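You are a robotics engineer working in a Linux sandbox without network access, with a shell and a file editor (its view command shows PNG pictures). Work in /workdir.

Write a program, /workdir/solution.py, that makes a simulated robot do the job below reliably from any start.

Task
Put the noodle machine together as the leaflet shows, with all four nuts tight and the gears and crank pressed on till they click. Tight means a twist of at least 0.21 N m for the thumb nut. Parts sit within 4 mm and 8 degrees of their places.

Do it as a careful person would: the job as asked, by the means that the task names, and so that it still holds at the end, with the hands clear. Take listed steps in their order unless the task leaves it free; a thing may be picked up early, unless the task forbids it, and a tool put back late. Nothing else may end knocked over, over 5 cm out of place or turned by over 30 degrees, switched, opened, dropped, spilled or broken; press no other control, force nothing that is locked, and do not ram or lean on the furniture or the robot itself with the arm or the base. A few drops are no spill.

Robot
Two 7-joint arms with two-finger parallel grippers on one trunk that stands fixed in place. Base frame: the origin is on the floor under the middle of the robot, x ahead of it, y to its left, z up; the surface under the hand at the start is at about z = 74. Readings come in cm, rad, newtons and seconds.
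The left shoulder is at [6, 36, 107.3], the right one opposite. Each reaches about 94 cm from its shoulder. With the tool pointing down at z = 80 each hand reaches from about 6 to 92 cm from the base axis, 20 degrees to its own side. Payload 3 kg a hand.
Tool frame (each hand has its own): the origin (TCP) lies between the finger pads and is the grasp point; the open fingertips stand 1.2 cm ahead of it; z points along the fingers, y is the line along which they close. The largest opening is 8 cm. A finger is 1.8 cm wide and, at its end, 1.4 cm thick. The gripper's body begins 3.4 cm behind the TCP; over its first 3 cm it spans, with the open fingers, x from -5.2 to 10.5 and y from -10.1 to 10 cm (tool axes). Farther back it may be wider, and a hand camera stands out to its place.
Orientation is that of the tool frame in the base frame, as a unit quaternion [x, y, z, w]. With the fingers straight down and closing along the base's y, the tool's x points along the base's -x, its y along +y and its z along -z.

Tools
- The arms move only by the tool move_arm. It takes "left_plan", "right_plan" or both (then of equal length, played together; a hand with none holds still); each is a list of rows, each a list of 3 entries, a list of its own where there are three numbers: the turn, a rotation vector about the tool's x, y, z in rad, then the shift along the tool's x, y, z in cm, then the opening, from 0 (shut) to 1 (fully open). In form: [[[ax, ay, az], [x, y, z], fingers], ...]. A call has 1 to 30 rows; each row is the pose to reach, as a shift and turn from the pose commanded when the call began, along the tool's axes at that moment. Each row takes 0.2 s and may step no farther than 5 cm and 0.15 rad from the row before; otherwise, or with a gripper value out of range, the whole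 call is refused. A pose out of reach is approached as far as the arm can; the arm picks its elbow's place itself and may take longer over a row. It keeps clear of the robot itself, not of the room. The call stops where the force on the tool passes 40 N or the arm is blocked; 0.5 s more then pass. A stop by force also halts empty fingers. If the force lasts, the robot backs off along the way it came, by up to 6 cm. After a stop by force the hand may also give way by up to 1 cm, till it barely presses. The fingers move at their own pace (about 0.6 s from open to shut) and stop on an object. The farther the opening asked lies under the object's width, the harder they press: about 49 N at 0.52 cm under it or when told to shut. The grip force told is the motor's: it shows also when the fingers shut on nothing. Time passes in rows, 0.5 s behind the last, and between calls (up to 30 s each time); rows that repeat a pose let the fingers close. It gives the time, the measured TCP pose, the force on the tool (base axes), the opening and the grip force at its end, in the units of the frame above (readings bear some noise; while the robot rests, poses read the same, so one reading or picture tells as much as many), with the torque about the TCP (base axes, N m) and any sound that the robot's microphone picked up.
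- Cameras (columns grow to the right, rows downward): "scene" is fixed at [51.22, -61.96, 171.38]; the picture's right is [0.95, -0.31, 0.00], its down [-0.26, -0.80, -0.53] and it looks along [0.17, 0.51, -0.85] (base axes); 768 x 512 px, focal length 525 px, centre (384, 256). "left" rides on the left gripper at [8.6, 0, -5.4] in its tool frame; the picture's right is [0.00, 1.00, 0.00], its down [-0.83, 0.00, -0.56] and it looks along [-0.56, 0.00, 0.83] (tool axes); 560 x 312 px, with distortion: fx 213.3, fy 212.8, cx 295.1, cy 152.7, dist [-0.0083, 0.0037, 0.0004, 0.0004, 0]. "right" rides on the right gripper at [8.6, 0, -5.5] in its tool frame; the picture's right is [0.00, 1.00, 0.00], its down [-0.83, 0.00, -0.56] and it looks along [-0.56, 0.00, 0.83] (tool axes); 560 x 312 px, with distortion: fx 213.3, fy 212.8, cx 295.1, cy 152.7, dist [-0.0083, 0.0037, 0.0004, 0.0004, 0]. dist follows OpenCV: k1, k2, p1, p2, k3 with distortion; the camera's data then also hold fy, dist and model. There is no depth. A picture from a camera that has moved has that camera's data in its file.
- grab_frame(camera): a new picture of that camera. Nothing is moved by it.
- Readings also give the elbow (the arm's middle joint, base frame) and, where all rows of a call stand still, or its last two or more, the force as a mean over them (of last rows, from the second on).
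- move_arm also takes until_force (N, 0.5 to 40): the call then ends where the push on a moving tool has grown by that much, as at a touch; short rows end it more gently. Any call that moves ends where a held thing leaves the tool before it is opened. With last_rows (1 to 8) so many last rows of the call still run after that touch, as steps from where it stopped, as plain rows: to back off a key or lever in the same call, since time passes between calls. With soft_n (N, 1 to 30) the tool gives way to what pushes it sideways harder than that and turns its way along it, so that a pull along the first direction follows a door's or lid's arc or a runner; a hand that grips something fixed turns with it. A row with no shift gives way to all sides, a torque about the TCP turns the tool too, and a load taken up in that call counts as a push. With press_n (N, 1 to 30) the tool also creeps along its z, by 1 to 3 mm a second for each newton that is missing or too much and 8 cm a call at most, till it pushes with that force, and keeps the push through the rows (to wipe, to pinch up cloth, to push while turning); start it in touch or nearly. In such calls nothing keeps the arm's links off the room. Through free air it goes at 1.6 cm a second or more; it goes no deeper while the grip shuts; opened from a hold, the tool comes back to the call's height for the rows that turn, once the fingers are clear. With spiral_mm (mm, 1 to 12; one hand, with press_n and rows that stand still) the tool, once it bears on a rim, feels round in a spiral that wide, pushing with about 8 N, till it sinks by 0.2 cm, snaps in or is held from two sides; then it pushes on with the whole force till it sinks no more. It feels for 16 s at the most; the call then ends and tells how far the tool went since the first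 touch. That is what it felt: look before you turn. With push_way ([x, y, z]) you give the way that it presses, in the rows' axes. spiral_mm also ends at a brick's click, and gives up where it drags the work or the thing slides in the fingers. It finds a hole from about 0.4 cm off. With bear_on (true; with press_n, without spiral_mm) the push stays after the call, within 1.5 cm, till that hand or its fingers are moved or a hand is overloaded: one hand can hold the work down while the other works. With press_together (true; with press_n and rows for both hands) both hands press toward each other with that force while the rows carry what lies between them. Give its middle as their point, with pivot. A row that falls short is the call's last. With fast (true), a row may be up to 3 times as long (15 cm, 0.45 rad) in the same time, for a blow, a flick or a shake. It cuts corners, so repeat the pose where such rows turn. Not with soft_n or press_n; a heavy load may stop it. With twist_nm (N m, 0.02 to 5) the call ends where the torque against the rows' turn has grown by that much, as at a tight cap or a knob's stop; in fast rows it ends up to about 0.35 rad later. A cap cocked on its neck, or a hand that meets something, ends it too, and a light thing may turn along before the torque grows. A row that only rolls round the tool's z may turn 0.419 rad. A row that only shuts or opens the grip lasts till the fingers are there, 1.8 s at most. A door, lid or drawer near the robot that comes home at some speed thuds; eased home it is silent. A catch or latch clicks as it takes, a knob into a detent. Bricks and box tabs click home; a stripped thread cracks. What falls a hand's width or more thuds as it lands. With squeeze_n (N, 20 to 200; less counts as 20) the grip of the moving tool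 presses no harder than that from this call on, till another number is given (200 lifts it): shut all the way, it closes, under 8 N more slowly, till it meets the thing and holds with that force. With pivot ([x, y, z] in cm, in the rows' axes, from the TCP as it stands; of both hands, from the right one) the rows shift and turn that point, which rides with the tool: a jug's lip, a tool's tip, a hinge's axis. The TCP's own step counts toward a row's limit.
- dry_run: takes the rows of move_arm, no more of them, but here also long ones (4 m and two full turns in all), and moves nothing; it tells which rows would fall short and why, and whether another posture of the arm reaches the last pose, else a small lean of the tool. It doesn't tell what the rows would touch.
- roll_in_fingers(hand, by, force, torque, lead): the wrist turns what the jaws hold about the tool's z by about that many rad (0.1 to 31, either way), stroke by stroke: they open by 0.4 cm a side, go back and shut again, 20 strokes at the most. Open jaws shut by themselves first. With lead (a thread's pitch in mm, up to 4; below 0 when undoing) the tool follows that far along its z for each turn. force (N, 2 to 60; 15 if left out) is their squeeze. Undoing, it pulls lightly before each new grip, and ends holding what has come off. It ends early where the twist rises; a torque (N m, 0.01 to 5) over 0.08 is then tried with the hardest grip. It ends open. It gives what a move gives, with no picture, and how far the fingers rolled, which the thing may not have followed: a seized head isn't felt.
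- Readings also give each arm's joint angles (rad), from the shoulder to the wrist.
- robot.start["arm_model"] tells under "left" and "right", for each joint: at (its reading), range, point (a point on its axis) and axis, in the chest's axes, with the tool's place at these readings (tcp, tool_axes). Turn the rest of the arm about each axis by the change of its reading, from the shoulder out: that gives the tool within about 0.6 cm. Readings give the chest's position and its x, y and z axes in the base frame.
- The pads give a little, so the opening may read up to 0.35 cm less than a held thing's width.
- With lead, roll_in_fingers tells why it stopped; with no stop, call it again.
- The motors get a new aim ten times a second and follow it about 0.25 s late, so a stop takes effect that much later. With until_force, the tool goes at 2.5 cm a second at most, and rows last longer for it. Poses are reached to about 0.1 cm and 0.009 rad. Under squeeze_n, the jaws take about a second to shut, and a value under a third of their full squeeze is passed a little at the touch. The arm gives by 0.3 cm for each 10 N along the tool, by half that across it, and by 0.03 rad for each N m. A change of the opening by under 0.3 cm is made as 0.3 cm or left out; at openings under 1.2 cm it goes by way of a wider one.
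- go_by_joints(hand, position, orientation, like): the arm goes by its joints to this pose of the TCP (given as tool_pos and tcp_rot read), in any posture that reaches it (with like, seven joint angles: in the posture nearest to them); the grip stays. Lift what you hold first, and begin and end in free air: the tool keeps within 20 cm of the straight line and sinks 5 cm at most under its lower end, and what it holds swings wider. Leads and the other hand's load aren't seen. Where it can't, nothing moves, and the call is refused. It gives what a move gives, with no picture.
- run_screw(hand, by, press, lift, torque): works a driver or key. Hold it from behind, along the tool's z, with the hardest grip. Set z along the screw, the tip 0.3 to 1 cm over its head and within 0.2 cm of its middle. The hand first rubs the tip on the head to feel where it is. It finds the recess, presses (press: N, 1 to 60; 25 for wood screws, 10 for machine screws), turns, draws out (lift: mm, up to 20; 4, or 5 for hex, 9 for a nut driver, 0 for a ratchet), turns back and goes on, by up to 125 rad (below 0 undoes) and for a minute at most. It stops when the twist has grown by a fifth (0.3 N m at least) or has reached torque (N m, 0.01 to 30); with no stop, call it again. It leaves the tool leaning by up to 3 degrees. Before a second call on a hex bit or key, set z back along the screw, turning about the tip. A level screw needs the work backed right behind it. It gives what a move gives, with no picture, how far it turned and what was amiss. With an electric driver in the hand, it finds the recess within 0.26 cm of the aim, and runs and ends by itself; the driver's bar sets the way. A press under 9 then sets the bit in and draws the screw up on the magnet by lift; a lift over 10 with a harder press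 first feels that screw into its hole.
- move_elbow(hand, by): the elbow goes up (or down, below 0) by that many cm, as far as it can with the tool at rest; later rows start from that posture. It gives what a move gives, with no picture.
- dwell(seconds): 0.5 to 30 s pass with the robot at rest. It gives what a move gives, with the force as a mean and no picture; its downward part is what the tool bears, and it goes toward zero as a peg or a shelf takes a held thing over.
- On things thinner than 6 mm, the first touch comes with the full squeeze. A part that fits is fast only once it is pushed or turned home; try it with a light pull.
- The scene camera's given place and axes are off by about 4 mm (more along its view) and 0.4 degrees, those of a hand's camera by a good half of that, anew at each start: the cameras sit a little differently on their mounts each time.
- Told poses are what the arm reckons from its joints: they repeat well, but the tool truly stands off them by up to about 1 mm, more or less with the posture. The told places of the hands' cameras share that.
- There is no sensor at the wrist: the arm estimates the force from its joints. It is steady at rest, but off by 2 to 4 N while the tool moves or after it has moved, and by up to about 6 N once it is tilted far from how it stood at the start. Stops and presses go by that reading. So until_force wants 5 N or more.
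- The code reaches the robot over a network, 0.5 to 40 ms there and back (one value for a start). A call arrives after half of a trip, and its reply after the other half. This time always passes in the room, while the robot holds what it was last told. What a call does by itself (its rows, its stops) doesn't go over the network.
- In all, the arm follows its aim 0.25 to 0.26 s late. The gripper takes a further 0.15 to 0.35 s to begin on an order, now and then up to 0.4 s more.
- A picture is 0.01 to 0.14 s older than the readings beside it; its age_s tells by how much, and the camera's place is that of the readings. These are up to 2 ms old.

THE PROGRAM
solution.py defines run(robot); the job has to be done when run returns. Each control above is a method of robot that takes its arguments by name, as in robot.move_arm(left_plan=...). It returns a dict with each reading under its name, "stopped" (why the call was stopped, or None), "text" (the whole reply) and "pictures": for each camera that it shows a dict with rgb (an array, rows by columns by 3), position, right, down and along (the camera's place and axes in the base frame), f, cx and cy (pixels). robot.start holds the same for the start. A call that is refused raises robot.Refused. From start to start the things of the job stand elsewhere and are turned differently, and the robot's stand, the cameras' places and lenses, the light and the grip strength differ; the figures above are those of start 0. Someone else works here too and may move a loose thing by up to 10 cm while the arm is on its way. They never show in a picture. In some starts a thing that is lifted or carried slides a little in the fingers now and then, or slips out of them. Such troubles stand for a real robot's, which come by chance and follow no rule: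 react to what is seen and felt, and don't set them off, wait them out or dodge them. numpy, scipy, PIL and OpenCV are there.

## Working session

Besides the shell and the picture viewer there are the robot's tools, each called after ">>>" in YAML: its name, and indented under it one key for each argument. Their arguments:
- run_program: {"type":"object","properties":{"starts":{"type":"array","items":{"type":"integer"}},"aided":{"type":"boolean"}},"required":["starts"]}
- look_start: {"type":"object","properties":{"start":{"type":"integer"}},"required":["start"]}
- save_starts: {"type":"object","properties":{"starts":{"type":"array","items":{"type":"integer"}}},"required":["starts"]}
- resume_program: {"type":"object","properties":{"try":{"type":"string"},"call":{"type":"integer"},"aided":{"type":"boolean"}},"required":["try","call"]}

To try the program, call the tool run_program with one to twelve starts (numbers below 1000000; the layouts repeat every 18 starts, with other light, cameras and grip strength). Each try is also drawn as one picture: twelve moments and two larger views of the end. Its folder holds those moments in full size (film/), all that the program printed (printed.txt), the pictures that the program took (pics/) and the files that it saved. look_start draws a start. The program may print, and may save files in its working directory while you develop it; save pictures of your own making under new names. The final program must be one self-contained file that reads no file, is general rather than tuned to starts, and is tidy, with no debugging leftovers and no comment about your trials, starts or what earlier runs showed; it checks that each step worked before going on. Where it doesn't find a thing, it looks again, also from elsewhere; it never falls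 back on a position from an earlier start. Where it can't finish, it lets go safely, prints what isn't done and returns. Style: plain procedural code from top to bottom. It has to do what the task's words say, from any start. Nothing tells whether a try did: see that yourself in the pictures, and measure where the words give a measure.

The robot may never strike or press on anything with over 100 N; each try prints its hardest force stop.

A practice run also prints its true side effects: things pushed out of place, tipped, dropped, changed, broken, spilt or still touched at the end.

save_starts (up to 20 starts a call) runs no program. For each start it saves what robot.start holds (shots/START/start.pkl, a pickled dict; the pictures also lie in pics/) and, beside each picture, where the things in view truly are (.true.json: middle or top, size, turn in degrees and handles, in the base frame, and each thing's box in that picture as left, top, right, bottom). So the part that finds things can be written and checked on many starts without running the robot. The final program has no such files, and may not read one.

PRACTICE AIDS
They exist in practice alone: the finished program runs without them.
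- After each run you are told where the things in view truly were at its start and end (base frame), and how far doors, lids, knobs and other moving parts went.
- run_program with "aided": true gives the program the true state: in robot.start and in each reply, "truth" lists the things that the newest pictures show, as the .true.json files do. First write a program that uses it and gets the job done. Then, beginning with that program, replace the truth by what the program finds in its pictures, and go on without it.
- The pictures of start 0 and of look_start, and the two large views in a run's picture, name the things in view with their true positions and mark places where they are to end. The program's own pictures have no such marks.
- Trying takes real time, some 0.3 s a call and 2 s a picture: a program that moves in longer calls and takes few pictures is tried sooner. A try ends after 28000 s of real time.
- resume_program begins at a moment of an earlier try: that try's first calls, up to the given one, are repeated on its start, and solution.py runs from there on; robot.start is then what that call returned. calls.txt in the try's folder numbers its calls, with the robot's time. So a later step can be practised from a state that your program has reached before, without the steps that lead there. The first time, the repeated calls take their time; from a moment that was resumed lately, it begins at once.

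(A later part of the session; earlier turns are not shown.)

```bash
cd /workdir/dev; cat src/10_geometry* src/20_models*
```

```text
"""Put the noodle machine together.

Every part is modelled as a few boxes and rods. The hand cameras find the parts by colour and
fit the models to their edges. Each part is then picked, measured in the fingers, felt into its
seat and looked at again. Lengths are in cm and angles in degrees; poses are 4 x 4 matrices.
"""
import cv2
import numpy as np
from scipy.spatial.transform import Rotation


# ------------------------------------------------------------------ poses

def pose(position=(0, 0, 0), rotation=np.eye(3)):
    T = np.eye(4)
    T[:3, :3], T[:3, 3] = rotation, position
    return T


def shift(x=0, y=0, z=0):
    return pose((x, y, z))


def spin(axis, degrees):
    return pose(rotation=Rotation.from_euler(axis, degrees, degrees=True).as_matrix())


def nudge(step):
    """The pose for a shift and a rotation vector in rad, given as six numbers."""
    return pose(step[:3], Rotation.from_rotvec(step[3:]).as_matrix())


def rotvec(T):
    return Rotation.from_matrix(T[:3, :3]).as_rotvec()


def inverse(T):
    return pose(-T[:3, :3].T @ T[:3, 3], T[:3, :3].T)


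def apply(T, points):
    return np.asarray(points, float) @ T[:3, :3].T + T[:3, 3]


def unit(v):
    return v / np.maximum(np.linalg.norm(v, axis=-1, keepdims=True), 1e-9)


def apart(A, B):
    """Distance and angle between two poses."""
    return np.linalg.norm(A[:3, 3] - B[:3, 3]), np.degrees(np.linalg.norm(rotvec(inverse(A) @ B)))


def lattice(*axes):
    return np.stack(np.meshgrid(*axes, indexing='ij'), -1).reshape(-1, len(axes))


# ------------------------------------------------------------------ solids
# A solid is a row of 16 numbers: centre, rotation, half sizes, and 1 for a rod along its z.

def box(x, y, z):
    low, high = np.sort([x, y, z], axis=1).T
    return np.r_[(low + high) / 2, np.eye(3).ravel(), (high - low) / 2, 0]


def rod(radius, z, x=0, y=0):
    return np.r_[x, y, np.mean(z), np.eye(3).ravel(), radius, radius, np.ptp(z) / 2, 1]


def span(half, middle=0):
    return middle - half, middle + half


def moved(T, solids):
    solids = np.array(solids, ndmin=2)
    solids[:, :3] = apply(T, solids[:, :3])
    solids[:, 3:12] = (T[:3, :3] @ solids[:, 3:12].reshape(-1, 3, 3)).reshape(-1, 9)
    return solids


def place_of(solid):
    return pose(solid[:3], solid[3:12].reshape(3, 3))


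def seen_from(solids, points):
    """The points in the own axes of each solid."""
    return (points[None] - solids[:, None, :3]) @ solids[:, 3:12].reshape(-1, 3, 3)


def distance(solids, points):
    """Signed distance of each point from the nearest solid."""
    local = seen_from(solids, points)
    out = np.abs(local) - solids[:, None, 12:15]
    rods = solids[:, 15] > 0
    out[rods, :, 0] = np.hypot(local[rods, :, 0], local[rods, :, 1]) - solids[rods, 12:13]
    out[rods, :, 1] = -99
    return (np.linalg.norm(np.maximum(out, 0), axis=2) + np.minimum(out.max(2), 0)).min(0)


def hidden(solids, eye, points, grow):
    """Which points the solids, grown by a margin, hide from the eye."""
    start = seen_from(solids, eye[None])
    ray = seen_from(solids, points) - start + 1e-9
    half = solids[:, None, 12:15] + grow
    a, b = (-half - start) / ray, (half - start) / ray
    near, far = np.minimum(a, b).max(2), np.maximum(a, b).min(2)
    rods = solids[:, 15] > 0
    start, ray = start[rods, :, :2], ray[rods, :, :2]
    A, B = (ray * ray).sum(2), (ray * start).sum(2)
    root = np.sqrt(np.maximum(B * B - A * ((start * start).sum(2) - half[rods, :, 0] ** 2), 0))
    near[rods] = np.maximum(near[rods], (-B - root) / A)
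    far[rods] = np.minimum(far[rods], (-B + root) / A)
    return ((near < far) & (near < 1) & (far > 0)).any(0)


def skin(solids, spacing):
    """Points all over the surface of the solids."""
    points = []
    for solid in solids:
        p = lattice(*[np.linspace(-1, 1, int(2 * half / spacing) + 2) for half in solid[12:15]])
        p = p[np.abs(p).max(1) == 1]
        if solid[15]:
            p[:, :2] = unit(p[:, :2]) * np.abs(p[:, :2]).max(1, keepdims=True)
        points.append(apply(place_of(solid), p * solid[12:15]))
    points = np.vstack(points)
    return points[distance(solids, points) > -0.01]


# ------------------------------------------------------------------ edges
# An edge sample is a row of 6 numbers: a point and the direction of the edge there.

def line(start, end, spacing=0.3):
    start, end = np.array(start, float), np.array(end, float)
    count = max(1, int(np.linalg.norm(end - start) / spacing))
    steps = np.arange(1, count + 1)[:, None] / (count + 1)
    return np.c_[start + steps * (end - start), np.tile(unit(end - start), (count, 1))]


def ring(radius, z, x=0, y=0):
    angles = np.linspace(0, 2 * np.pi, int(8 + 14 * radius), endpoint=False)
    c, s = np.cos(angles), np.sin(angles)
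    return np.c_[x + radius * c, y + radius * s, z + 0 * c, -s, c, 0 * c]


def moved_edges(T, edges):
    return np.c_[apply(T, edges[:, :3]), edges[:, 3:] @ T[:3, :3].T]


def sharp_edges(solids):
    """The edges of the solids that stand free of the other solids."""
    found = []
    for index, solid in enumerate(solids):
        half = solid[12:15]
        if solid[15]:
            edges = [ring(half[0], z) for z in span(half[2])]
        else:
            corners = lattice(*[(-1, 1)] * 3)
            edges = [line(a * half, b * half) for a in corners for b in corners
                     if (a != b).sum() == 1 and a.sum() < b.sum()]
        edges = moved_edges(place_of(solid), np.vstack(edges))
        if len(solids) > 1:
            edges = edges[distance(np.delete(solids, index, 0), edges[:, :3]) > 0.03]
        found.append(edges)
    return np.vstack(found)


def outline(model, eye):
    """The edges of a model, with the flanks of its rods as they show from the eye."""
    edges = [model['edges']]
    for solid in model['rods']:
        radius, half = solid[12], solid[14]
        x, y, _ = apply(inverse(place_of(solid)), eye)
        for side in (-1, 1):
            angle = np.arctan2(y, x) + side * np.arccos(radius / max(np.hypot(x, y), radius))
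            at = radius * np.cos(angle), radius * np.sin(angle)
            edges.append(moved_edges(place_of(solid), line((*at, -half), (*at, half))))
    return np.vstack(edges)


# ------------------------------------------------------------------ the things

SIDES = (-1, 1)
DOWN = spin('y', 180)                    # the tool points down, its camera toward the robot
SLOTS = (-6.67, -2.96, 1.59, 6.19)       # along the frame, from the front
WALL, STUD = 7.49, 9.31                  # the studs stand at (+-STUD, +-WALL) of the frame
LYING = spin('x', 90)                    # a roller's z, its long end, points to the right
ROUND = [spin('z', angle) for angle in range(0, 360, 15)]
TWO_WAYS = [np.eye(4), spin('z', 180)]


def make_model(colour, solids, grasps, holes=(), plain=(), turns=(np.eye(4),), rests=(np.eye(4),)):
    """A part. Its plain solids show no sharp edges, its turns leave it the same, and its rests
    are the poses that it takes on the table, the first being the one to set it down in."""
    solids = np.array(solids)
    edges = np.vstack([sharp_edges(solids), *holes])
    rods = solids[solids[:, 15] > 0]
    solids = np.vstack([solids, *plain])
    return dict(colour=colour, solids=solids, edges=edges, rods=rods, skin=skin(solids, 0.45),
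                turns=turns, rests=rests, grasps=sorted(grasps, key=lambda grasp: grasp['cost']))


def make_grasp(point, width, yaw=0, lean=0, cost=0, seats=True):
    """The tool's pose on a part. A positive lean lowers the camera's side of the hand.
    A grasp that does not seat the part serves only to shift it on the table."""
    return dict(tool=pose(point) @ spin('z', yaw) @ spin('y', -lean) @ DOWN, width=width,
                cost=cost + abs(lean) / 30, seats=seats)


def frame_model():
    """The frame's corners are chamfered, so only the edges that show true are listed."""
    ends = [-10.68] + [x + side * 0.65 for x in SLOTS for side in SIDES] + [10.68]
    solids = [box((-11.57, 15.0), span(9.83), (0, 0.5)), box((11.02, 14.3), span(5.45), (0, 9.74)),
              box((-10.8, -9.8), span(6.9), (0, 4))]
    lines = [((x, -y, z), (x, y, z)) for x, y, z in
             ((-11.57, 9.8, 0.5), (15.0, 9.8, 0.5), (11.02, 5.45, 9.74), (14.3, 5.45, 9.74))]
    rods = []
    for side in SIDES:
        wall = span(0.68, side * WALL)
        solids.append(box(span(10.68), wall, (0, 6.89)))
        rods += [rod(0.294, (11.1, 13.6), x, side * WALL) for x in span(STUD)]
        rods.append(rod(0.383, (9.74, 11.05), 12.6, side * 3.5))
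        solids += [rod(0.294, (10.9, 14), x, side * WALL) for x in span(STUD)]
        solids.append(rod(0.383, (9.74, 11.25), 12.6, side * 3.5))
        lines += [((-11, side * 9.83, 0.5), (14.5, side * 9.83, 0.5)),
                  ((11.02, side * 5.45, 9.74), (14.3, side * 5.45, 9.74))]
        lines += [((x, side * 8.17, 1.5), (x, side * 8.17, 6.89)) for x in span(10.68)]
        lines += [((x - 0.65, y, 6.89), (x + 0.65, y, 6.89)) for x in SLOTS for y in wall]
        lines += [((x, y, 6.89), (x, y, 10.65)) for x in ends for y in wall]
        for a, b in zip(ends[::2], ends[1::2]):
            solids.append(box((a, b), wall, (6.8, 10.9)))
            lines += [((a + 0.25, y, 10.9), (b - 0.25, y, 10.9)) for y in span(0.57, side * WALL)]
    edges = [line(start, end, 0.45) for start, end in lines]
    edges += [ring(0.385, 11.25, 12.6, y) for y in span(3.5)]
    return dict(colour='green', solids=np.array(solids), edges=np.vstack(edges), rods=rods,
                skin=skin(np.array(solids), 0.5))


def roller_model(colour, radius, long_end, cradle):
    solids = [rod(radius, span(6.52)), rod(0.585, (-8.68, -6.52)), rod(0.585, (6.52, long_end))]
    grasps = [make_grasp((0, -y * np.sign(yaw), 0.4), 2 * radius, yaw, cost=y + (yaw > 0))
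              for yaw in (-90, 90) for y in (0, 0.5, 1)]
    for grasp in grasps:
        grasp['tool'] = inverse(LYING) @ grasp['tool']
    return make_model(colour, solids, grasps, turns=[spin('z', a) for a in range(-35, 36, 5)],
                      rests=[shift(z=cradle) @ LYING])


def keeper_model(colour, half, legs):
    solids = [box(span(half), span(1.02), (2.08, 3.68))]
    solids += [box(span(0.59, x), span(0.61), (0, 2.08)) for x in span(legs)]
    leans = (0, 10, -10, 20, -20, 30, -30, -40)
    grasps = [make_grasp((x, 0, 3.25 + 0.008 * abs(lean)), 2.04, 0, lean, cost=abs(x) / 2)
              for x in (0, -1.4, 1.4) for lean in leans]
    grasps += [make_grasp((0, 0, 3.1), 2 * half, 90, lean, cost=1, seats=False) for lean in leans]
    return make_model(colour, solids, grasps, turns=TWO_WAYS)


def strap_model():
    grasps = [make_grasp((x, 0, height + 0.012 * abs(lean)), 1.8, 0, lean, cost=height - 1)
              for x in span(0.67) for height in (1.0, 1.3) for lean in (0, 8, -8)]
    return make_model('black', [box(span(10.57), span(0.9), (0, 0.8))], grasps, turns=TWO_WAYS,
                      holes=[ring(0.38, 0.8, x) for x in span(STUD)], rests=[shift(z=1.2)])


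def nut_model():
    grasps = [make_grasp((0, 0, 1.7 + 0.004 * abs(lean)), 2.8, 0, lean, cost=abs(lean) / 3 if abs(lean) < 5 else 0,
                         seats=abs(lean) < 5) for lean in (0, -3, 3, 10, -10, 20, -20, -30, -40)]
    return make_model('grey', [rod(1.41, (0.5, 1.6))], grasps, holes=[ring(0.34, 1.6)],
                      plain=[rod(0.7, (0, 0.5))], turns=ROUND)


def hub_grasps(height, yaws=(0,)):
    """Leaning grasps keep the wrist off the table once the hub's axis lies level."""
    return [make_grasp((0, 0, height + 0.01 * abs(lean)), 2.1, yaw, lean, abs(yaw) / 60, lean > 0)
            for yaw in yaws for lean in (0, 10, 15, 20, 25, 30, -10, -20, -30, -40)]


def gear_model(colour, radius):
    return make_model(colour, [rod(1.03, (0.8, 2.18)), rod(radius, (0, 0.8))], hub_grasps(2.2),
                      holes=[ring(0.63, 2.18)], turns=ROUND)


def crank_model():
    return make_model('green', [rod(1.08, (0, 1.68)), box((0, 5.8), span(0.8), (0, 0.5))],
                      hub_grasps(1.8, (0, 15, -15, 30, -30)), holes=[ring(0.64, 1.68)],
                      plain=[rod(0.92, (0.5, 6.2), 5.1)])


def chute_model():
    solids = [box(span(3.6), span(5.62), (0, 0.35))]
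    solids += [box(span(3.6), span(0.19, y), (0, 2.38)) for y in span(5.81)]
    grasps = [make_grasp((x, -5.81, 2.3), 0.38, yaw, lean, cost=abs(x) / 2) for x in (0, -1, 1)
              for yaw in (0, 180) for lean in (0, 8, -8, 16, -16, 24, -24, -32, -40)]
    return make_model('grey', solids, grasps, turns=TWO_WAYS,
                      holes=[ring(0.46, 0.35, 0, y) for y in span(3.5)])


FRAME = frame_model()
MODELS = {
    'drive roller': roller_model('grey', 2.19, 12.75, 3.0),
    'smooth roller': roller_model('grey', 2.19, 10.5, 3.0),
    'grooved roller': roller_model('gold', 1.77, 10.5, 2.6),
    'short keeper': keeper_model('gold', 2.85, 1.857),
    'long keeper': keeper_model('grey', 3.27, 2.316),
    'strap': strap_model(),
    'nut': nut_model(),
    'red gear': gear_model('red', 2.3),
    'black gear': gear_model('black', 2.3),
    'small gear': gear_model('grey', 1.75),
    'crank': crank_model(),
    'chute': chute_model(),
}


def axle(slot, out=0):
    return shift(SLOTS[slot], 0, 7.5) @ LYING @ shift(z=out)


# The leaflet's steps: the part, its seat in the frame and the way out of it to free air.
UP, RIGHT = np.array([0, 0, 1.0]), np.array([0, -1.0, 0])
STEPS = (
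    [(kind, axle(slot), 4.0 * UP) for kind, slot in (
        ('drive roller', 3), ('smooth roller', 2), ('grooved roller', 1), ('grooved roller', 0))] +
    [(kind, shift(x, y, 8.17), 2.7 * UP) for y in (WALL, -WALL)
     for kind, x in (('short keeper', np.mean(SLOTS[:2])), ('long keeper', np.mean(SLOTS[2:])))] +
    [('strap', shift(0, y, 11.85), 2.15 * UP) for y in span(WALL)] +
    [('nut', shift(x, y, 12.65), 1.35 * UP) for y in (WALL, -WALL) for x in (STUD, -STUD)] +
    [('red gear', axle(3, 8.25), 4.65 * RIGHT), ('black gear', axle(2, 8.25), 2.45 * RIGHT),
     ('small gear', axle(1, 8.25), 2.45 * RIGHT), ('small gear', axle(0, 8.25), 2.45 * RIGHT),
     ('crank', axle(3, 10.7) @ spin('z', -90), 2.2 * RIGHT),
     ('chute', shift(12.6, 0, 9.95), 1.3 * UP)])


# ------------------------------------------------------------------ the robot's hand

SHOULDERS = {'left': np.array([6, 36, 107.3]), 'right': np.array([6, -36, 107.3])}
LENS = pose(rotation=np.array([[0, -0.8271, -0.5621], [1, 0, 0], [0, -0.5621, 0.8271]]))
CAMERAS = {'left': shift(8.585, 0, -5.5) @ LENS, 'right': shift(8.565, 0, -5.4) @ LENS}
HAND = np.array([
    box(span(2.1), span(10.1), (-10.8, -3.4)), box((-5.2, 0), span(1.8), (-8.1, -4.5)),
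    box((7.6, 11.4), span(1.3), (-8.3, -5)), box((0, 8.3), span(1), (-10, -7)),
    rod(3.2, (-10.8, -7)), rod(4.6, (-16, -10.8)), rod(6, (-28, -16)),
    box((0, 7), (-7, 0), (-15, -11.3))])


def fingers(opening):
    one = [box(span(0.9), (0, 1.4), (-0.7, 1.2)), box(span(0.9), (0.9, 2.7), (-3.4, -2.2)),
           *moved(shift(0, 1.4, 0) @ spin('x', 32), box(span(0.9), (-1.0, 0), (-2.7, 0)))]
    return np.vstack([moved(turn @ shift(y=opening / 2), one) for turn in TWO_WAYS])


def finger_model():
    """The edges that the hand's camera sees on the wide open fingers."""
    ends = [((0.9, 4.2, 0.964), (0.9, 5.3, 0.964)), ((0.9, 4.92, -0.59), (0.9, 4.92, 0.96)),
            ((0.9, 5.411, -0.49), (0.9, 5.411, 0.96)), ((-0.748, 4.05, -0.586), (-0.748, 4.75, -0.586)),
            ((-0.9, 4.767, -0.586), (0.9, 4.767, -0.586)), ((0.9, 5.348, -0.3), (0.9, 6.199, -1.5)),
            ((-0.9, 4.658, -0.3), (-0.9, 5.271, -1.5))]
    edges = np.vstack([line(start, end, 0.17) for start, end in ends])
    return dict(edges=np.vstack([edges, edges * [1, -1, 1, 1, -1, 1]]), rods=[])


FINGERS = finger_model()
```

```bash
cd /workdir/dev; cat src/30_vision* src/40_planning*
```

```text
# ------------------------------------------------------------------ pictures

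# Colours, balanced on the white fingers: log(red / green), log(green / blue), and how far off.
COLOURS = {'grey': (0, 0, 0.2), 'black': (0, -0.04, 0.22), 'gold': (0.29, 0.85, 0.27),
           'green': (-0.42, 0.25, 0.32), 'red': (1.1, 0.2, 0.55)}


def sample(image, uv):
    flat = np.reshape(uv, (-1, 2)).astype(np.float32)
    padded = np.vstack([flat, np.zeros((1024 - len(flat) % 1024, 2), np.float32)])
    values = cv2.remap(image, padded.reshape(-1, 1024, 2), None, cv2.INTER_LINEAR)
    return values.reshape(len(padded), -1)[:len(flat)].reshape(uv.shape[:-1] + image.shape[2:])


def project(picture, points):
    """Pixels of points given in the camera's axes, and whether they lie in the picture."""
    depth = np.maximum(points[:, 2], 0.5)
    x, y = points[:, 0] / depth, points[:, 1] / depth
    k1, k2, p1, p2 = picture['dist'][:4]
    r2 = np.minimum(x * x + y * y, 4)
    k = 1 + k1 * r2 + k2 * r2 * r2
    uv = np.c_[x * k + 2 * p1 * x * y + p2 * (r2 + 2 * x * x),
               y * k + 2 * p2 * x * y + p1 * (r2 + 2 * y * y)] * picture['focal'] + picture['centre']
    size = np.array(picture['image'].shape[1::-1])
    return uv, (depth > 3) & (uv > 4).all(1) & (uv < size - 5).all(1)


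def camera(picture):
    return picture['tool'] @ picture['lens']['mount']


def make_picture(shot, position, opening, lens):
    """The camera's axes are told more finely than the tool's, so they give the tool's turn.
    The lens holds the camera's mount and its white, which its first picture sets."""
    axes = Rotation.from_matrix(np.c_[shot['right'], shot['down'], shot['along']]).as_matrix()
    picture = dict(tool=pose(position, axes @ LENS[:3, :3].T), lens=lens, opening=opening,
                   image=shot['rgb'].astype(np.float32), dist=shot['dist'],
                   focal=0.9965 * np.array([shot['f'], shot['fy']]),
                   centre=np.array([shot['cx'], shot['cy']]) - 0.5)
    if 'white' not in lens:
        spots = [(0.9, side * (opening / 2 + 1.5 + 0.1 * k), -1.2 - 0.2 * k)
                 for side in SIDES for k in range(5)]
        uv, _ = project(picture, apply(inverse(lens['mount']), spots))
        lens['white'] = np.median(sample(cv2.blur(picture['image'], (3, 3)), uv), 0)
    picture['image'] *= 170 / lens['white']
    return picture


def colour_map(picture, colour):
    """From 0 to 1, how much each pixel has that colour."""
    if colour not in picture:
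        level = np.log((cv2.GaussianBlur(picture['image'], (0, 0), 0.7) + 4) / 174)
        u, v, reach = COLOURS[colour]
        off = np.hypot(level[..., 0] - level[..., 1] - u, level[..., 1] - level[..., 2] - v)
        share = np.clip(2.5 - 2.5 * off / reach, 0, 1)
        dark = np.clip(-4 * (level.max(2) + 1), 0, 1)
        picture[colour] = share * {'black': dark, 'grey': 1 - dark}.get(colour, 1)
    return picture[colour]


# ------------------------------------------------------------------ fitting models to edges

def find_steps(image, uv, tangents, reach):
    """Across each edge sample: the offset in pixels of the likeliest colour step, and its height."""
    normals = tangents[:, ::-1] * [-1, 1]
    across = np.arange(-reach - 1.5, reach + 1.6, 0.5)
    grid = (uv[:, None, None] + across[:, None, None] * normals[:, None, None]
            + np.array([[-1.2], [0], [1.2]]) * tangents[:, None, None])
    cut = sample(image, grid).mean(2)
    step = np.linalg.norm(cut[:, 4:] + cut[:, 3:-1] - cut[:, 1:-3] - cut[:, :-4], axis=2) / 2
    before, peak, after, across = step[:, :-2], step[:, 1:-1], step[:, 2:], across[3:-3]
    peak = np.where((peak >= before) & (peak >= after), peak, 0)
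    best = np.arange(len(uv)), (np.sqrt(peak) * np.exp(-0.8 * (across / reach) ** 2)).argmax(1)
    bend = np.minimum(before[best] - 2 * peak[best] + after[best], -1e-3)
    offsets = across[best[1]] + np.clip(0.25 * (before[best] - after[best]) / bend, -0.25, 0.25)
    return normals, offsets, peak[best]


def match(picture, model, T, reach, blockers):
    """Compare the visible edges of a model at T with a picture. For each sample: its point, the
    gradient of its pixel across the edge, the offset seen there and a weight."""
    eye = camera(picture)
    edges = moved_edges(T, outline(model, apply(inverse(T), eye[:3, 3])))
    seen = moved_edges(inverse(eye), edges)
    uv, visible = project(picture, seen[:, :3])
    tangents = (project(picture, seen[:, :3] + 0.01 * seen[:, 3:])[0] - uv) * 100
    visible &= np.linalg.norm(tangents, axis=1) > 2
    if 'solids' in model:
        blockers = np.vstack([moved(picture['tool'], fingers(picture['opening'])), *blockers])
        for solids, grow in ((moved(T, model['solids']), -0.03), (blockers, 0.06)):
            visible[visible] = ~hidden(solids, eye[:3, 3], edges[visible, :3], grow)
    if not visible.any():
        return np.zeros((0, 8))
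    seen = seen[visible, :3]
    normals, offsets, heights = find_steps(picture['image'], uv[visible], unit(tangents[visible]), reach)
    gradients = np.c_[normals, -(normals * seen[:, :2]).sum(1) / seen[:, 2]] / seen[:, 2:]
    return np.c_[edges[visible, :3], picture['focal'][0] * gradients @ eye[:3, :3].T,
                 offsets, np.clip((heights - 5) / 15, 0, 1)]


def leverage(matches, axes):
    """How the matched edges move in the picture as the model is nudged in the given axes."""
    gradients = matches[:, 3:6] @ axes[:3, :3]
    return np.c_[gradients, np.cross(apply(inverse(axes), matches[:, :3]), gradients)]


def solve(levers, matches, reach, total, spread):
    """One robust least squares step; the total so far is held to zero within its spread."""
    stiffness, step = 1 / np.square(spread), 0 * total
    offsets, weights = matches[:, 6], matches[:, 7]
    for _ in range(5):
        trust = weights / (1 + ((offsets - levers @ step) / (0.3 * reach)) ** 2)
        step = np.linalg.solve(levers.T @ (levers * trust[:, None]) + np.diag(stiffness),
                               levers.T @ (trust * offsets) - stiffness * total)
    return step


def support(matches):
    """The share of the edge samples that the pictures bear out."""
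    return np.mean(matches[:, 7] * np.exp(-(matches[:, 6] / 1.1) ** 2)) if len(matches) else 0.0


def fit(model, T, pictures, spread, blockers=(), axes=None, reaches=(6, 4, 3, 2, 2)):
    """Refine the pose of a model. The spread tells how far it may be off along and about the
    axes. Returns the pose and the share of its visible edges that the pictures bear out."""
    axes = pose(T[:3, 3]) if axes is None else axes
    start, total = inverse(axes) @ T, np.zeros(6)
    spread = np.r_[spread[:3], np.radians(spread[3:])] / 3
    for reach in reaches:
        matches = np.vstack([match(picture, model, T, reach, blockers) for picture in pictures])
        if len(matches) < 15:
            return T, 0.0
        total += solve(leverage(matches, axes @ nudge(total)), matches, reach, total, spread)
        T = axes @ nudge(total) @ start
    return T, support(matches)


# ------------------------------------------------------------------ searching

CELL = 0.4


def plan_view(model, rest):
    """Points on the coloured top of a resting model, and points just beside it."""
    low, high = np.percentile(apply(rest, model['skin']), (0, 100), axis=0)
    axes = [np.arange(a, b, 0.3) for a, b in zip(low - (1.2, 1.2, 0), high + (1.3, 1.3, 0.1))]
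    points = lattice(*axes).reshape(-1, len(axes[2]), 3)
    gaps = distance(moved(rest, model['solids']), points.reshape(-1, 3)).reshape(len(points), -1)
    nearest = gaps <= np.maximum(gaps.min(1, keepdims=True) + 0.01, 0)
    tops = points[np.arange(len(points)), (nearest * points[..., 2]).argmax(1)]
    on_top = tops[(gaps.min(1) <= 0) & (tops[:, 2] < 5.3)]
    beside = tops[(gaps.min(1) > 0.45) & (gaps.min(1) < 0.9)]
    return [p[np.linspace(0, len(p) - 1, 70).astype(int)] for p in (on_top, beside)]


def colour_share(pictures, colour, points):
    """For each point, the mean share of a colour in the pictures that show it."""
    total, views = np.zeros(len(points)), np.full(len(points), 0.05)
    for picture in pictures:
        uv, visible = project(picture, apply(inverse(camera(picture)), points))
        visible &= sample(open_view(picture), uv) > 0.9
        total += visible * sample(colour_map(picture, colour), uv)
        views += visible
    return total / views


def open_view(picture):
    """1 where the fingers leave the picture free."""
    if 'open' not in picture:
        picture['open'] = np.ones(picture['image'].shape[:2], np.float32)
        for solid in fingers(picture['opening']):
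            corners = apply(place_of(solid), lattice(*[span(half + 0.2) for half in solid[12:15]]))
            uv, _ = project(picture, apply(inverse(picture['lens']['mount']), corners))
            cv2.fillConvexPoly(picture['open'], cv2.convexHull(uv.astype(np.int32)), 0)
    return picture['open']


def guesses(model, pictures, area, table, blockers, count):
    """The likeliest resting poses of a model in an area (x0, y0, x1, y1), going by colour alone."""
    margin = int(np.abs(model['skin']).max() / CELL) + 6
    size = np.ceil(np.subtract(area[2:], area[:2]) / CELL).astype(int)
    corner = np.array([area[0] - CELL * margin, area[1] - CELL * margin, table])
    counts = (*(size + 2 * margin), 15)
    volume = colour_share(pictures, model['colour'], corner + CELL * lattice(*map(np.arange, counts)))
    volume = volume.reshape(counts).astype(np.float32)
    poses, scores = [], []
    for rest in model['rests']:
        on_top, beside = plan_view(model, rest)
        alike = len(model['turns']) if rest[2, 2] > 0.99 else 1
        for yaw in np.arange(0, 360 / alike, 180 / margin if alike < 3 else 360):
            score = np.zeros(size, np.float32)
            for points, weight in ((on_top, 1), (beside, -0.7)):
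                cells = np.round(apply(spin('z', yaw), points) / CELL + (margin, margin, 0))
                for i, j, k in cells.astype(int):
                    score += weight / len(points) * volume[i:i + size[0], j:j + size[1], min(k, 14)]
            poses.append(spin('z', yaw) @ rest)
            scores.append(score)
    scores, ups, found = np.array(scores), np.array(poses)[:, :3, 2], []
    blockers = np.vstack(blockers)
    while len(found) < count and scores.max() > 0.3:
        which, i, j = np.unravel_index(scores.argmax(), scores.shape)
        T = shift(area[0] + CELL * i, area[1] + CELL * j, table) @ poses[which]
        points = apply(T, model['skin'][::len(model['skin']) // 30])
        if any(hidden(blockers, camera(picture)[:3, 3], points, 0.3).mean() < 0.5 for picture in pictures):
            found.append((T, scores[which, i, j]))
        scores[ups @ ups[which] > -0.5, max(i - 5, 0):i + 6, max(j - 5, 0):j + 6] = 0
    return found


def best_place(pictures, colour, points, weights, around, reach, step, yaws):
    """The place and yaw near a pose where the weighted points gather most of a colour."""
    offsets, found = np.arange(-reach, reach + 0.1, step), []
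    places = around[:3, 3] + lattice(offsets, offsets, [0])
    for yaw in yaws:
        turned = spin('z', yaw) @ pose(rotation=around[:3, :3])
        shares = colour_share(pictures, colour, (places[:, None] + apply(turned, points)).reshape(-1, 3))
        scores = shares.reshape(len(places), -1) @ weights
        found.append((scores.max(), pose(places[scores.argmax()]) @ turned))
    return max(found, key=lambda entry: entry[0])[1]


def guess_frame(pictures, around):
    """Where the frame roughly stands: first by its green patch, then by the rim of that patch."""
    inside = lattice(np.arange(-10, 15, 3), np.arange(-9, 10, 3), [0.5])
    outside = np.vstack([lattice(np.arange(-10, 15, 3), span(11), [0]),
                         lattice(span(14.5, 1.7), np.arange(-9, 10, 3), [0])])
    weights = np.r_[np.full(len(inside), 1 / len(inside)), np.full(len(outside), -1 / len(outside))]
    T = best_place(pictures, 'green', np.vstack([inside, outside]), weights, around,
                   24, 1.5, np.arange(-30, 31, 7.5))
    for picture in pictures:
        green = cv2.GaussianBlur(colour_map(picture, 'green'), (0, 0), 1.5)
        picture['rim'] = np.hypot(*np.gradient(green))
    edges = FRAME['edges'][::4, :3]
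    for reach, step, yaws in ((4, 0.5, np.arange(-12, 13, 3)), (0.6, 0.15, np.arange(-3, 4))):
        T = best_place(pictures, 'rim', edges, np.ones(len(edges)), T, reach, step, yaws)
    return T


def calibrate(pictures, frame):
    """Fit a camera's mount to the edges of its own fingers and, together with the pose of the
    frame, to the edges of the frame. Returns that pose and how well the pictures bear it out."""
    lens, total = pictures[0]['lens'], np.zeros(12)
    spread = np.r_[0.25, 0.25, 0.25, np.radians([0.26] * 3), 1, 1, 0.3, 0.001, 0.001, 0.05]
    still = dict(pictures[0], image=np.mean([picture['image'] for picture in pictures], 0))
    for reach in (4, 3, 3, 2, 2, 1.5, 1.5):
        T = frame @ nudge(total[6:])
        matches = [match(still, FINGERS, still['tool'], reach, ()) * ([1] * 7 + [3])]
        levers = [np.c_[-leverage(matches[0], camera(still)), np.zeros((len(matches[0]), 6))]]
        for picture in pictures:
            matches.append(match(picture, FRAME, T, reach, ()))
            levers.append(np.c_[-leverage(matches[-1], camera(picture)), leverage(matches[-1], T)])
        step = solve(np.vstack(levers), np.vstack(matches), reach, total, spread)
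        lens['mount'], total = lens['mount'] @ nudge(step[:6]), total + step
    return frame @ nudge(total[6:]), support(np.vstack(matches[1:]))


def find_mount(pictures):
    """A first estimate of a camera's mount, from its fingers in the mean of its pictures."""
    still = dict(pictures[0], image=np.mean([picture['image'] for picture in pictures], 0))
    fits = [fit(FINGERS, still['tool'] @ pose(offset), [still], (1, 1, 1, 0.3, 0.3, 0.3),
                axes=camera(still)) for offset in lattice(*[(-0.3, 0, 0.3)] * 3)]
    return inverse(max(fits, key=lambda entry: entry[1])[0]) @ camera(still)


def has_axle_ends(model, T, pictures):
    """From 0 to 1, whether a roller's axle ends where the model's does."""
    low, high = model['skin'][:, 2].min(), model['skin'][:, 2].max()
    heights = (low + 0.6, high - 0.6, low - 0.9, high + 1.0)
    grey = colour_share(pictures, 'grey', apply(T, [(0, 0, z) for z in heights]))
    return min(1, 0.3 + grey[:2].min()) * (1 - 0.7 * grey[2:].max())


def fit_about(model, T, pictures, spread, blockers, offsets, axes=None):
    """Fit a model; if the pictures bear that out poorly, also try from poses round about."""
    best = fit(model, T, pictures, spread, blockers, axes)
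    axes = pose(T[:3, 3]) if axes is None else axes
    for offset in offsets if best[1] < 0.66 else ():
        other = fit(model, axes @ offset @ inverse(axes) @ T, pictures, spread, blockers, axes)
        if other[1] > best[1] + 0.03:
            best = other
    return best


AROUND = [spin('z', angle) @ shift(0.7) @ spin('z', -angle) for angle in range(0, 360, 60)]


def lies_raised(kind):
    """Rollers and straps are laid out on rests, the other parts on the table itself."""
    return 'roller' in kind or kind == 'strap'


def resting(kind):
    """How far a guess at a resting part may be off."""
    return (1.5, 1.5, 1, 3, 3, 20) if lies_raised(kind) else (1.5, 1.5, 0.03, 0.3, 0.3, 20)


def sightings(kind, pictures, area, table, blockers, count):
    """Poses at which a kind of part seems to rest in an area, each with its merit."""
    model, found = MODELS[kind], []
    likely = guesses(model, pictures, area, table, blockers, 2 * count + 3)
    for T, score in likely:
        offsets = AROUND if score > 0.88 * likely[:count][-1][1] else ()
        T, merit = fit_about(model, T, pictures, resting(kind), blockers, offsets)
        if 'roller' in kind:
            merit *= has_axle_ends(model, T, pictures)
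        found.append((merit, kind, T))
    return found


def overlap(model, T, other, other_T):
    return distance(moved(other_T, other['solids']), apply(T, model['skin'][::3])).min() < -0.35


# ------------------------------------------------------------------ what is known

STATE = {}      # the robot, its last readings, the frame's pose, the hand at work and its load
HANDS = {}      # per hand: its lens, the frame's pose as it sees it, and the opening asked
PARTS = []      # each: kind, model, pose T (None while lost or held), and whether it is fitted


def table():
    return STATE['frame'][2, 3]


def others(part):
    """The frame and every other part whose place is known, as models with poses."""
    return [(FRAME, STATE['frame'])] + [(other['model'], other['T']) for other in PARTS
                                        if other is not part and other['T'] is not None]


def blockers(part):
    return [moved(T, model['solids']) for model, T in others(part)]


def obstacles(part):
    points = np.vstack([apply(T, model['skin']) for model, T in others(part)])
    return points[points[:, 2] > table() + 0.3]


# ------------------------------------------------------------------ reach and room

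STANDOFF = 7            # a part is looked at from this far back along the tool
PLAY = 1.0              # the fingers open this much wider than the part to take it
RELEASE = 0.5           # and this much to let it go in its seat


def slack(hand, T):
    """How much farther the arm could stretch at a pose of the tool."""
    wrist = T[:3, 3] - 20.7 * T[:3, 2] - SHOULDERS[hand]
    along = wrist @ T[:3, 2]
    return 71.9 - np.hypot(along, np.linalg.norm(wrist - along * T[:3, 2]) - 8.8)


def attitude(hand, T):
    """The tool's tilt from straight down (x, y) and its yaw, in rad and without a jump within the
    wrist's range, and how far that yaw lies from the middle of the range."""
    tilt = unit(np.cross((0, 0, -1), T[:3, 2])) * np.arccos(np.clip(-T[2, 2], -1, 1))
    level = nudge(np.r_[0, 0, 0, -tilt]) @ T @ DOWN
    out = unit((T[:3, 3] - SHOULDERS[hand])[:2])
    middle = np.arctan2(out[1], out[0]) + (0.785 if hand == 'right' else -0.785) - 0.7 * tilt[:2] @ out
    off = (np.arctan2(level[1, 0], level[0, 0]) - middle + np.pi) % (2 * np.pi) - np.pi
    return np.r_[tilt[:2], middle + off], off


def gap(solids, T, points):
    """The room, up to 2 cm, between solids at a pose and the table or any of the points."""
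    solids = moved(T, solids)
    reach = (np.abs(solids[:, 3:12].reshape(-1, 3, 3)) * solids[:, None, 12:15]).sum(2)
    rods = solids[:, 15] > 0
    slope = np.abs(solids[rods, 11])
    reach[rods, 2] = solids[rods, 14] * slope + solids[rods, 12] * np.sqrt(1 - np.minimum(slope, 1) ** 2)
    low, high = (solids[:, :3] - reach).min(0), (solids[:, :3] + reach).max(0)
    points = points[points[:, 2] > low[2] - 2]
    points = points[((points > low - 2) & (points < high + 2)).all(1)]
    return min(2, low[2] - table(), distance(solids, points).min(initial=2))


def strain(hand, T):
    """What a pose of the tool costs the arm; endless where it is out of reach."""
    spare = slack(hand, T)
    if spare < 0.15 or T[2, 2] > 0 or slack(hand, T @ shift(z=-STANDOFF)) < -0.4:
        return np.inf
    turn, off = attitude(hand, T)
    return max(0, 1 - spare) + 0.3 * np.hypot(*turn[:2]) + 0.1 * off ** 2 if abs(off) < 2.75 else np.inf


def crowding(T, width, points, place):
    """What it costs that the hand comes close to things on its way in; endless where it hits."""
    tips = np.vstack([fingers(width), fingers(width + (RELEASE if 'way' in place else PLAY))])
    way, cost = place.get('way', -STANDOFF * T[:3, 2]), 0
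    for back in (0, 0.35, 0.7, 1):
        at = pose(back * way) @ T
        body_gap, tip_gap = gap(HAND, at, points), gap(tips, at, points)
        if body_gap < 0.2 or tip_gap < 0.03:
            return np.inf
        cost = max(cost, 3 * max(0, 1 - body_gap / 1.2) ** 2 + 3 * max(0, 1 - tip_gap / 0.3) ** 2)
    return cost


def best_hold(hand, part, grasp, goal, points, limit=np.inf):
    """The cheapest pose of the tool that holds the part at a goal with a grasp, and its cost."""
    options = [(pose(drop * UP) @ goal['T'] @ turn @ grasp['tool'], drop)
               for turn in goal.get('turns', part['model']['turns']) for drop in goal.get('drops', [0])]
    costs = [strain(hand, T) + 1.5 * drop for T, drop in options]
    best = limit, None
    for index in np.argsort(costs):
        T = options[index][0]
        if costs[index] >= best[0]:
            break
        cost = costs[index] + crowding(T, grasp['width'], points, goal)
        if cost < best[0]:
            best = cost, T
    return best if best[1] is not None else (np.inf, None)


def best_carry(part, start, goal, points, limit=np.inf):
    """The cheapest hand and grasp that take the part from one place to another, or None.
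    What is worked out for a place is kept with it, since it is tried with many others."""
    best = None
    for index, grasp in enumerate(part['model']['grasps']):
        for hand in SHOULDERS:
            cost = grasp['cost'] + (0.3 if hand != STATE['hand'] else 0)
            if 'way' in goal and not grasp['seats'] or any(
                    np.linalg.norm((place['T'][:3, 3] - SHOULDERS[hand])[:2]) > 94 for place in (start, goal)):
                continue
            for place in sorted((start, goal), key=lambda place: place.get('spare', False)):
                if cost < limit:
                    if (hand, index) not in place:
                        place[hand, index] = best_hold(hand, part, grasp, place, points)
                    cost += place[hand, index][0]
            if cost < limit:
                limit = cost
                best = dict(part=part, hand=hand, grasp=grasp, take=start[hand, index][1],
                            leave=goal[hand, index][1], goal=goal, cost=cost)
    return best


def where_it_lies(part, T):
    """A strap may be taken with the hand leaning across it, for it rolls flat in the pads."""
    place = dict(T=T)
    if part['kind'] == 'strap':
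        place['turns'] = [turn @ shift(z=0.4) @ spin('x', lean) @ shift(z=-0.4)
                          for turn in TWO_WAYS for lean in range(-20, 21, 2)]
    return place


def spare_places(part, points):
    """Free places for the part on the table among the other parts, the nearest first."""
    model, rest = part['model'], part['model']['rests'][0]
    spots = lattice(np.arange(50, 96, 2.0), np.arange(-60, 61, 2.0))
    spots = spots[[cv2.pointPolygonTest(STATE['bare'], tuple(spot), False) >= 0 for spot in spots]]
    yaws = [0] if len(model['turns']) > 2 and rest[2, 2] > 0.99 else range(0, 360 // min(len(model['turns']), 2), 45)
    for x, y in sorted(spots, key=lambda spot: np.linalg.norm(spot - part['T'][:2, 3])):
        for yaw in yaws:
            T = shift(x, y, table()) @ spin('z', yaw) @ rest
            if gap(model['solids'], shift(z=2) @ T, points + 2 * UP) > 1.5:
                yield dict(where_it_lies(part, T), spare=True)


def plan_by_table(part, seat, points, limit):
    """The first leg of a way to the seat on which the part is set down and taken anew."""
    start, best, tried = where_it_lies(part, part['T']), None, 0
    for spare in spare_places(part, points):
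        second = best_carry(part, spare, seat, points, limit)
        first = second and best_carry(part, start, spare, points, limit - second['cost'])
        if first:
            limit = first['cost'] + second['cost']
            best = dict(first, cost=limit)
        tried += best is not None
        if tried > 25:
            break
    return best


def plan(parts, seat):
    """Choose among like parts and plan the next carry: straight to the seat if that is easy."""
    seats = [dict(seat) for _ in parts]
    rooms = [obstacles(part) for part in parts]
    best = None
    for part, goal, points in zip(parts, seats, rooms):
        best = best_carry(part, where_it_lies(part, part['T']), goal, points,
                          best['cost'] if best else np.inf) or best
    if best is None or best['cost'] > 6:
        for part, goal, points in zip(parts, seats, rooms):
            best = plan_by_table(part, goal, points, best['cost'] if best else np.inf) or best
    return best


def seat_of(kind, T, way):
    """A roller may be let go a little over its seat, where the fingers have more room."""
    seat = dict(T=STATE['frame'] @ T, way=STATE['frame'][:3, :3] @ (way + 1.2 * unit(way)))
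    if 'roller' in kind:
        seat['drops'] = np.arange(0, 2.1, 0.25)
    return seat
```

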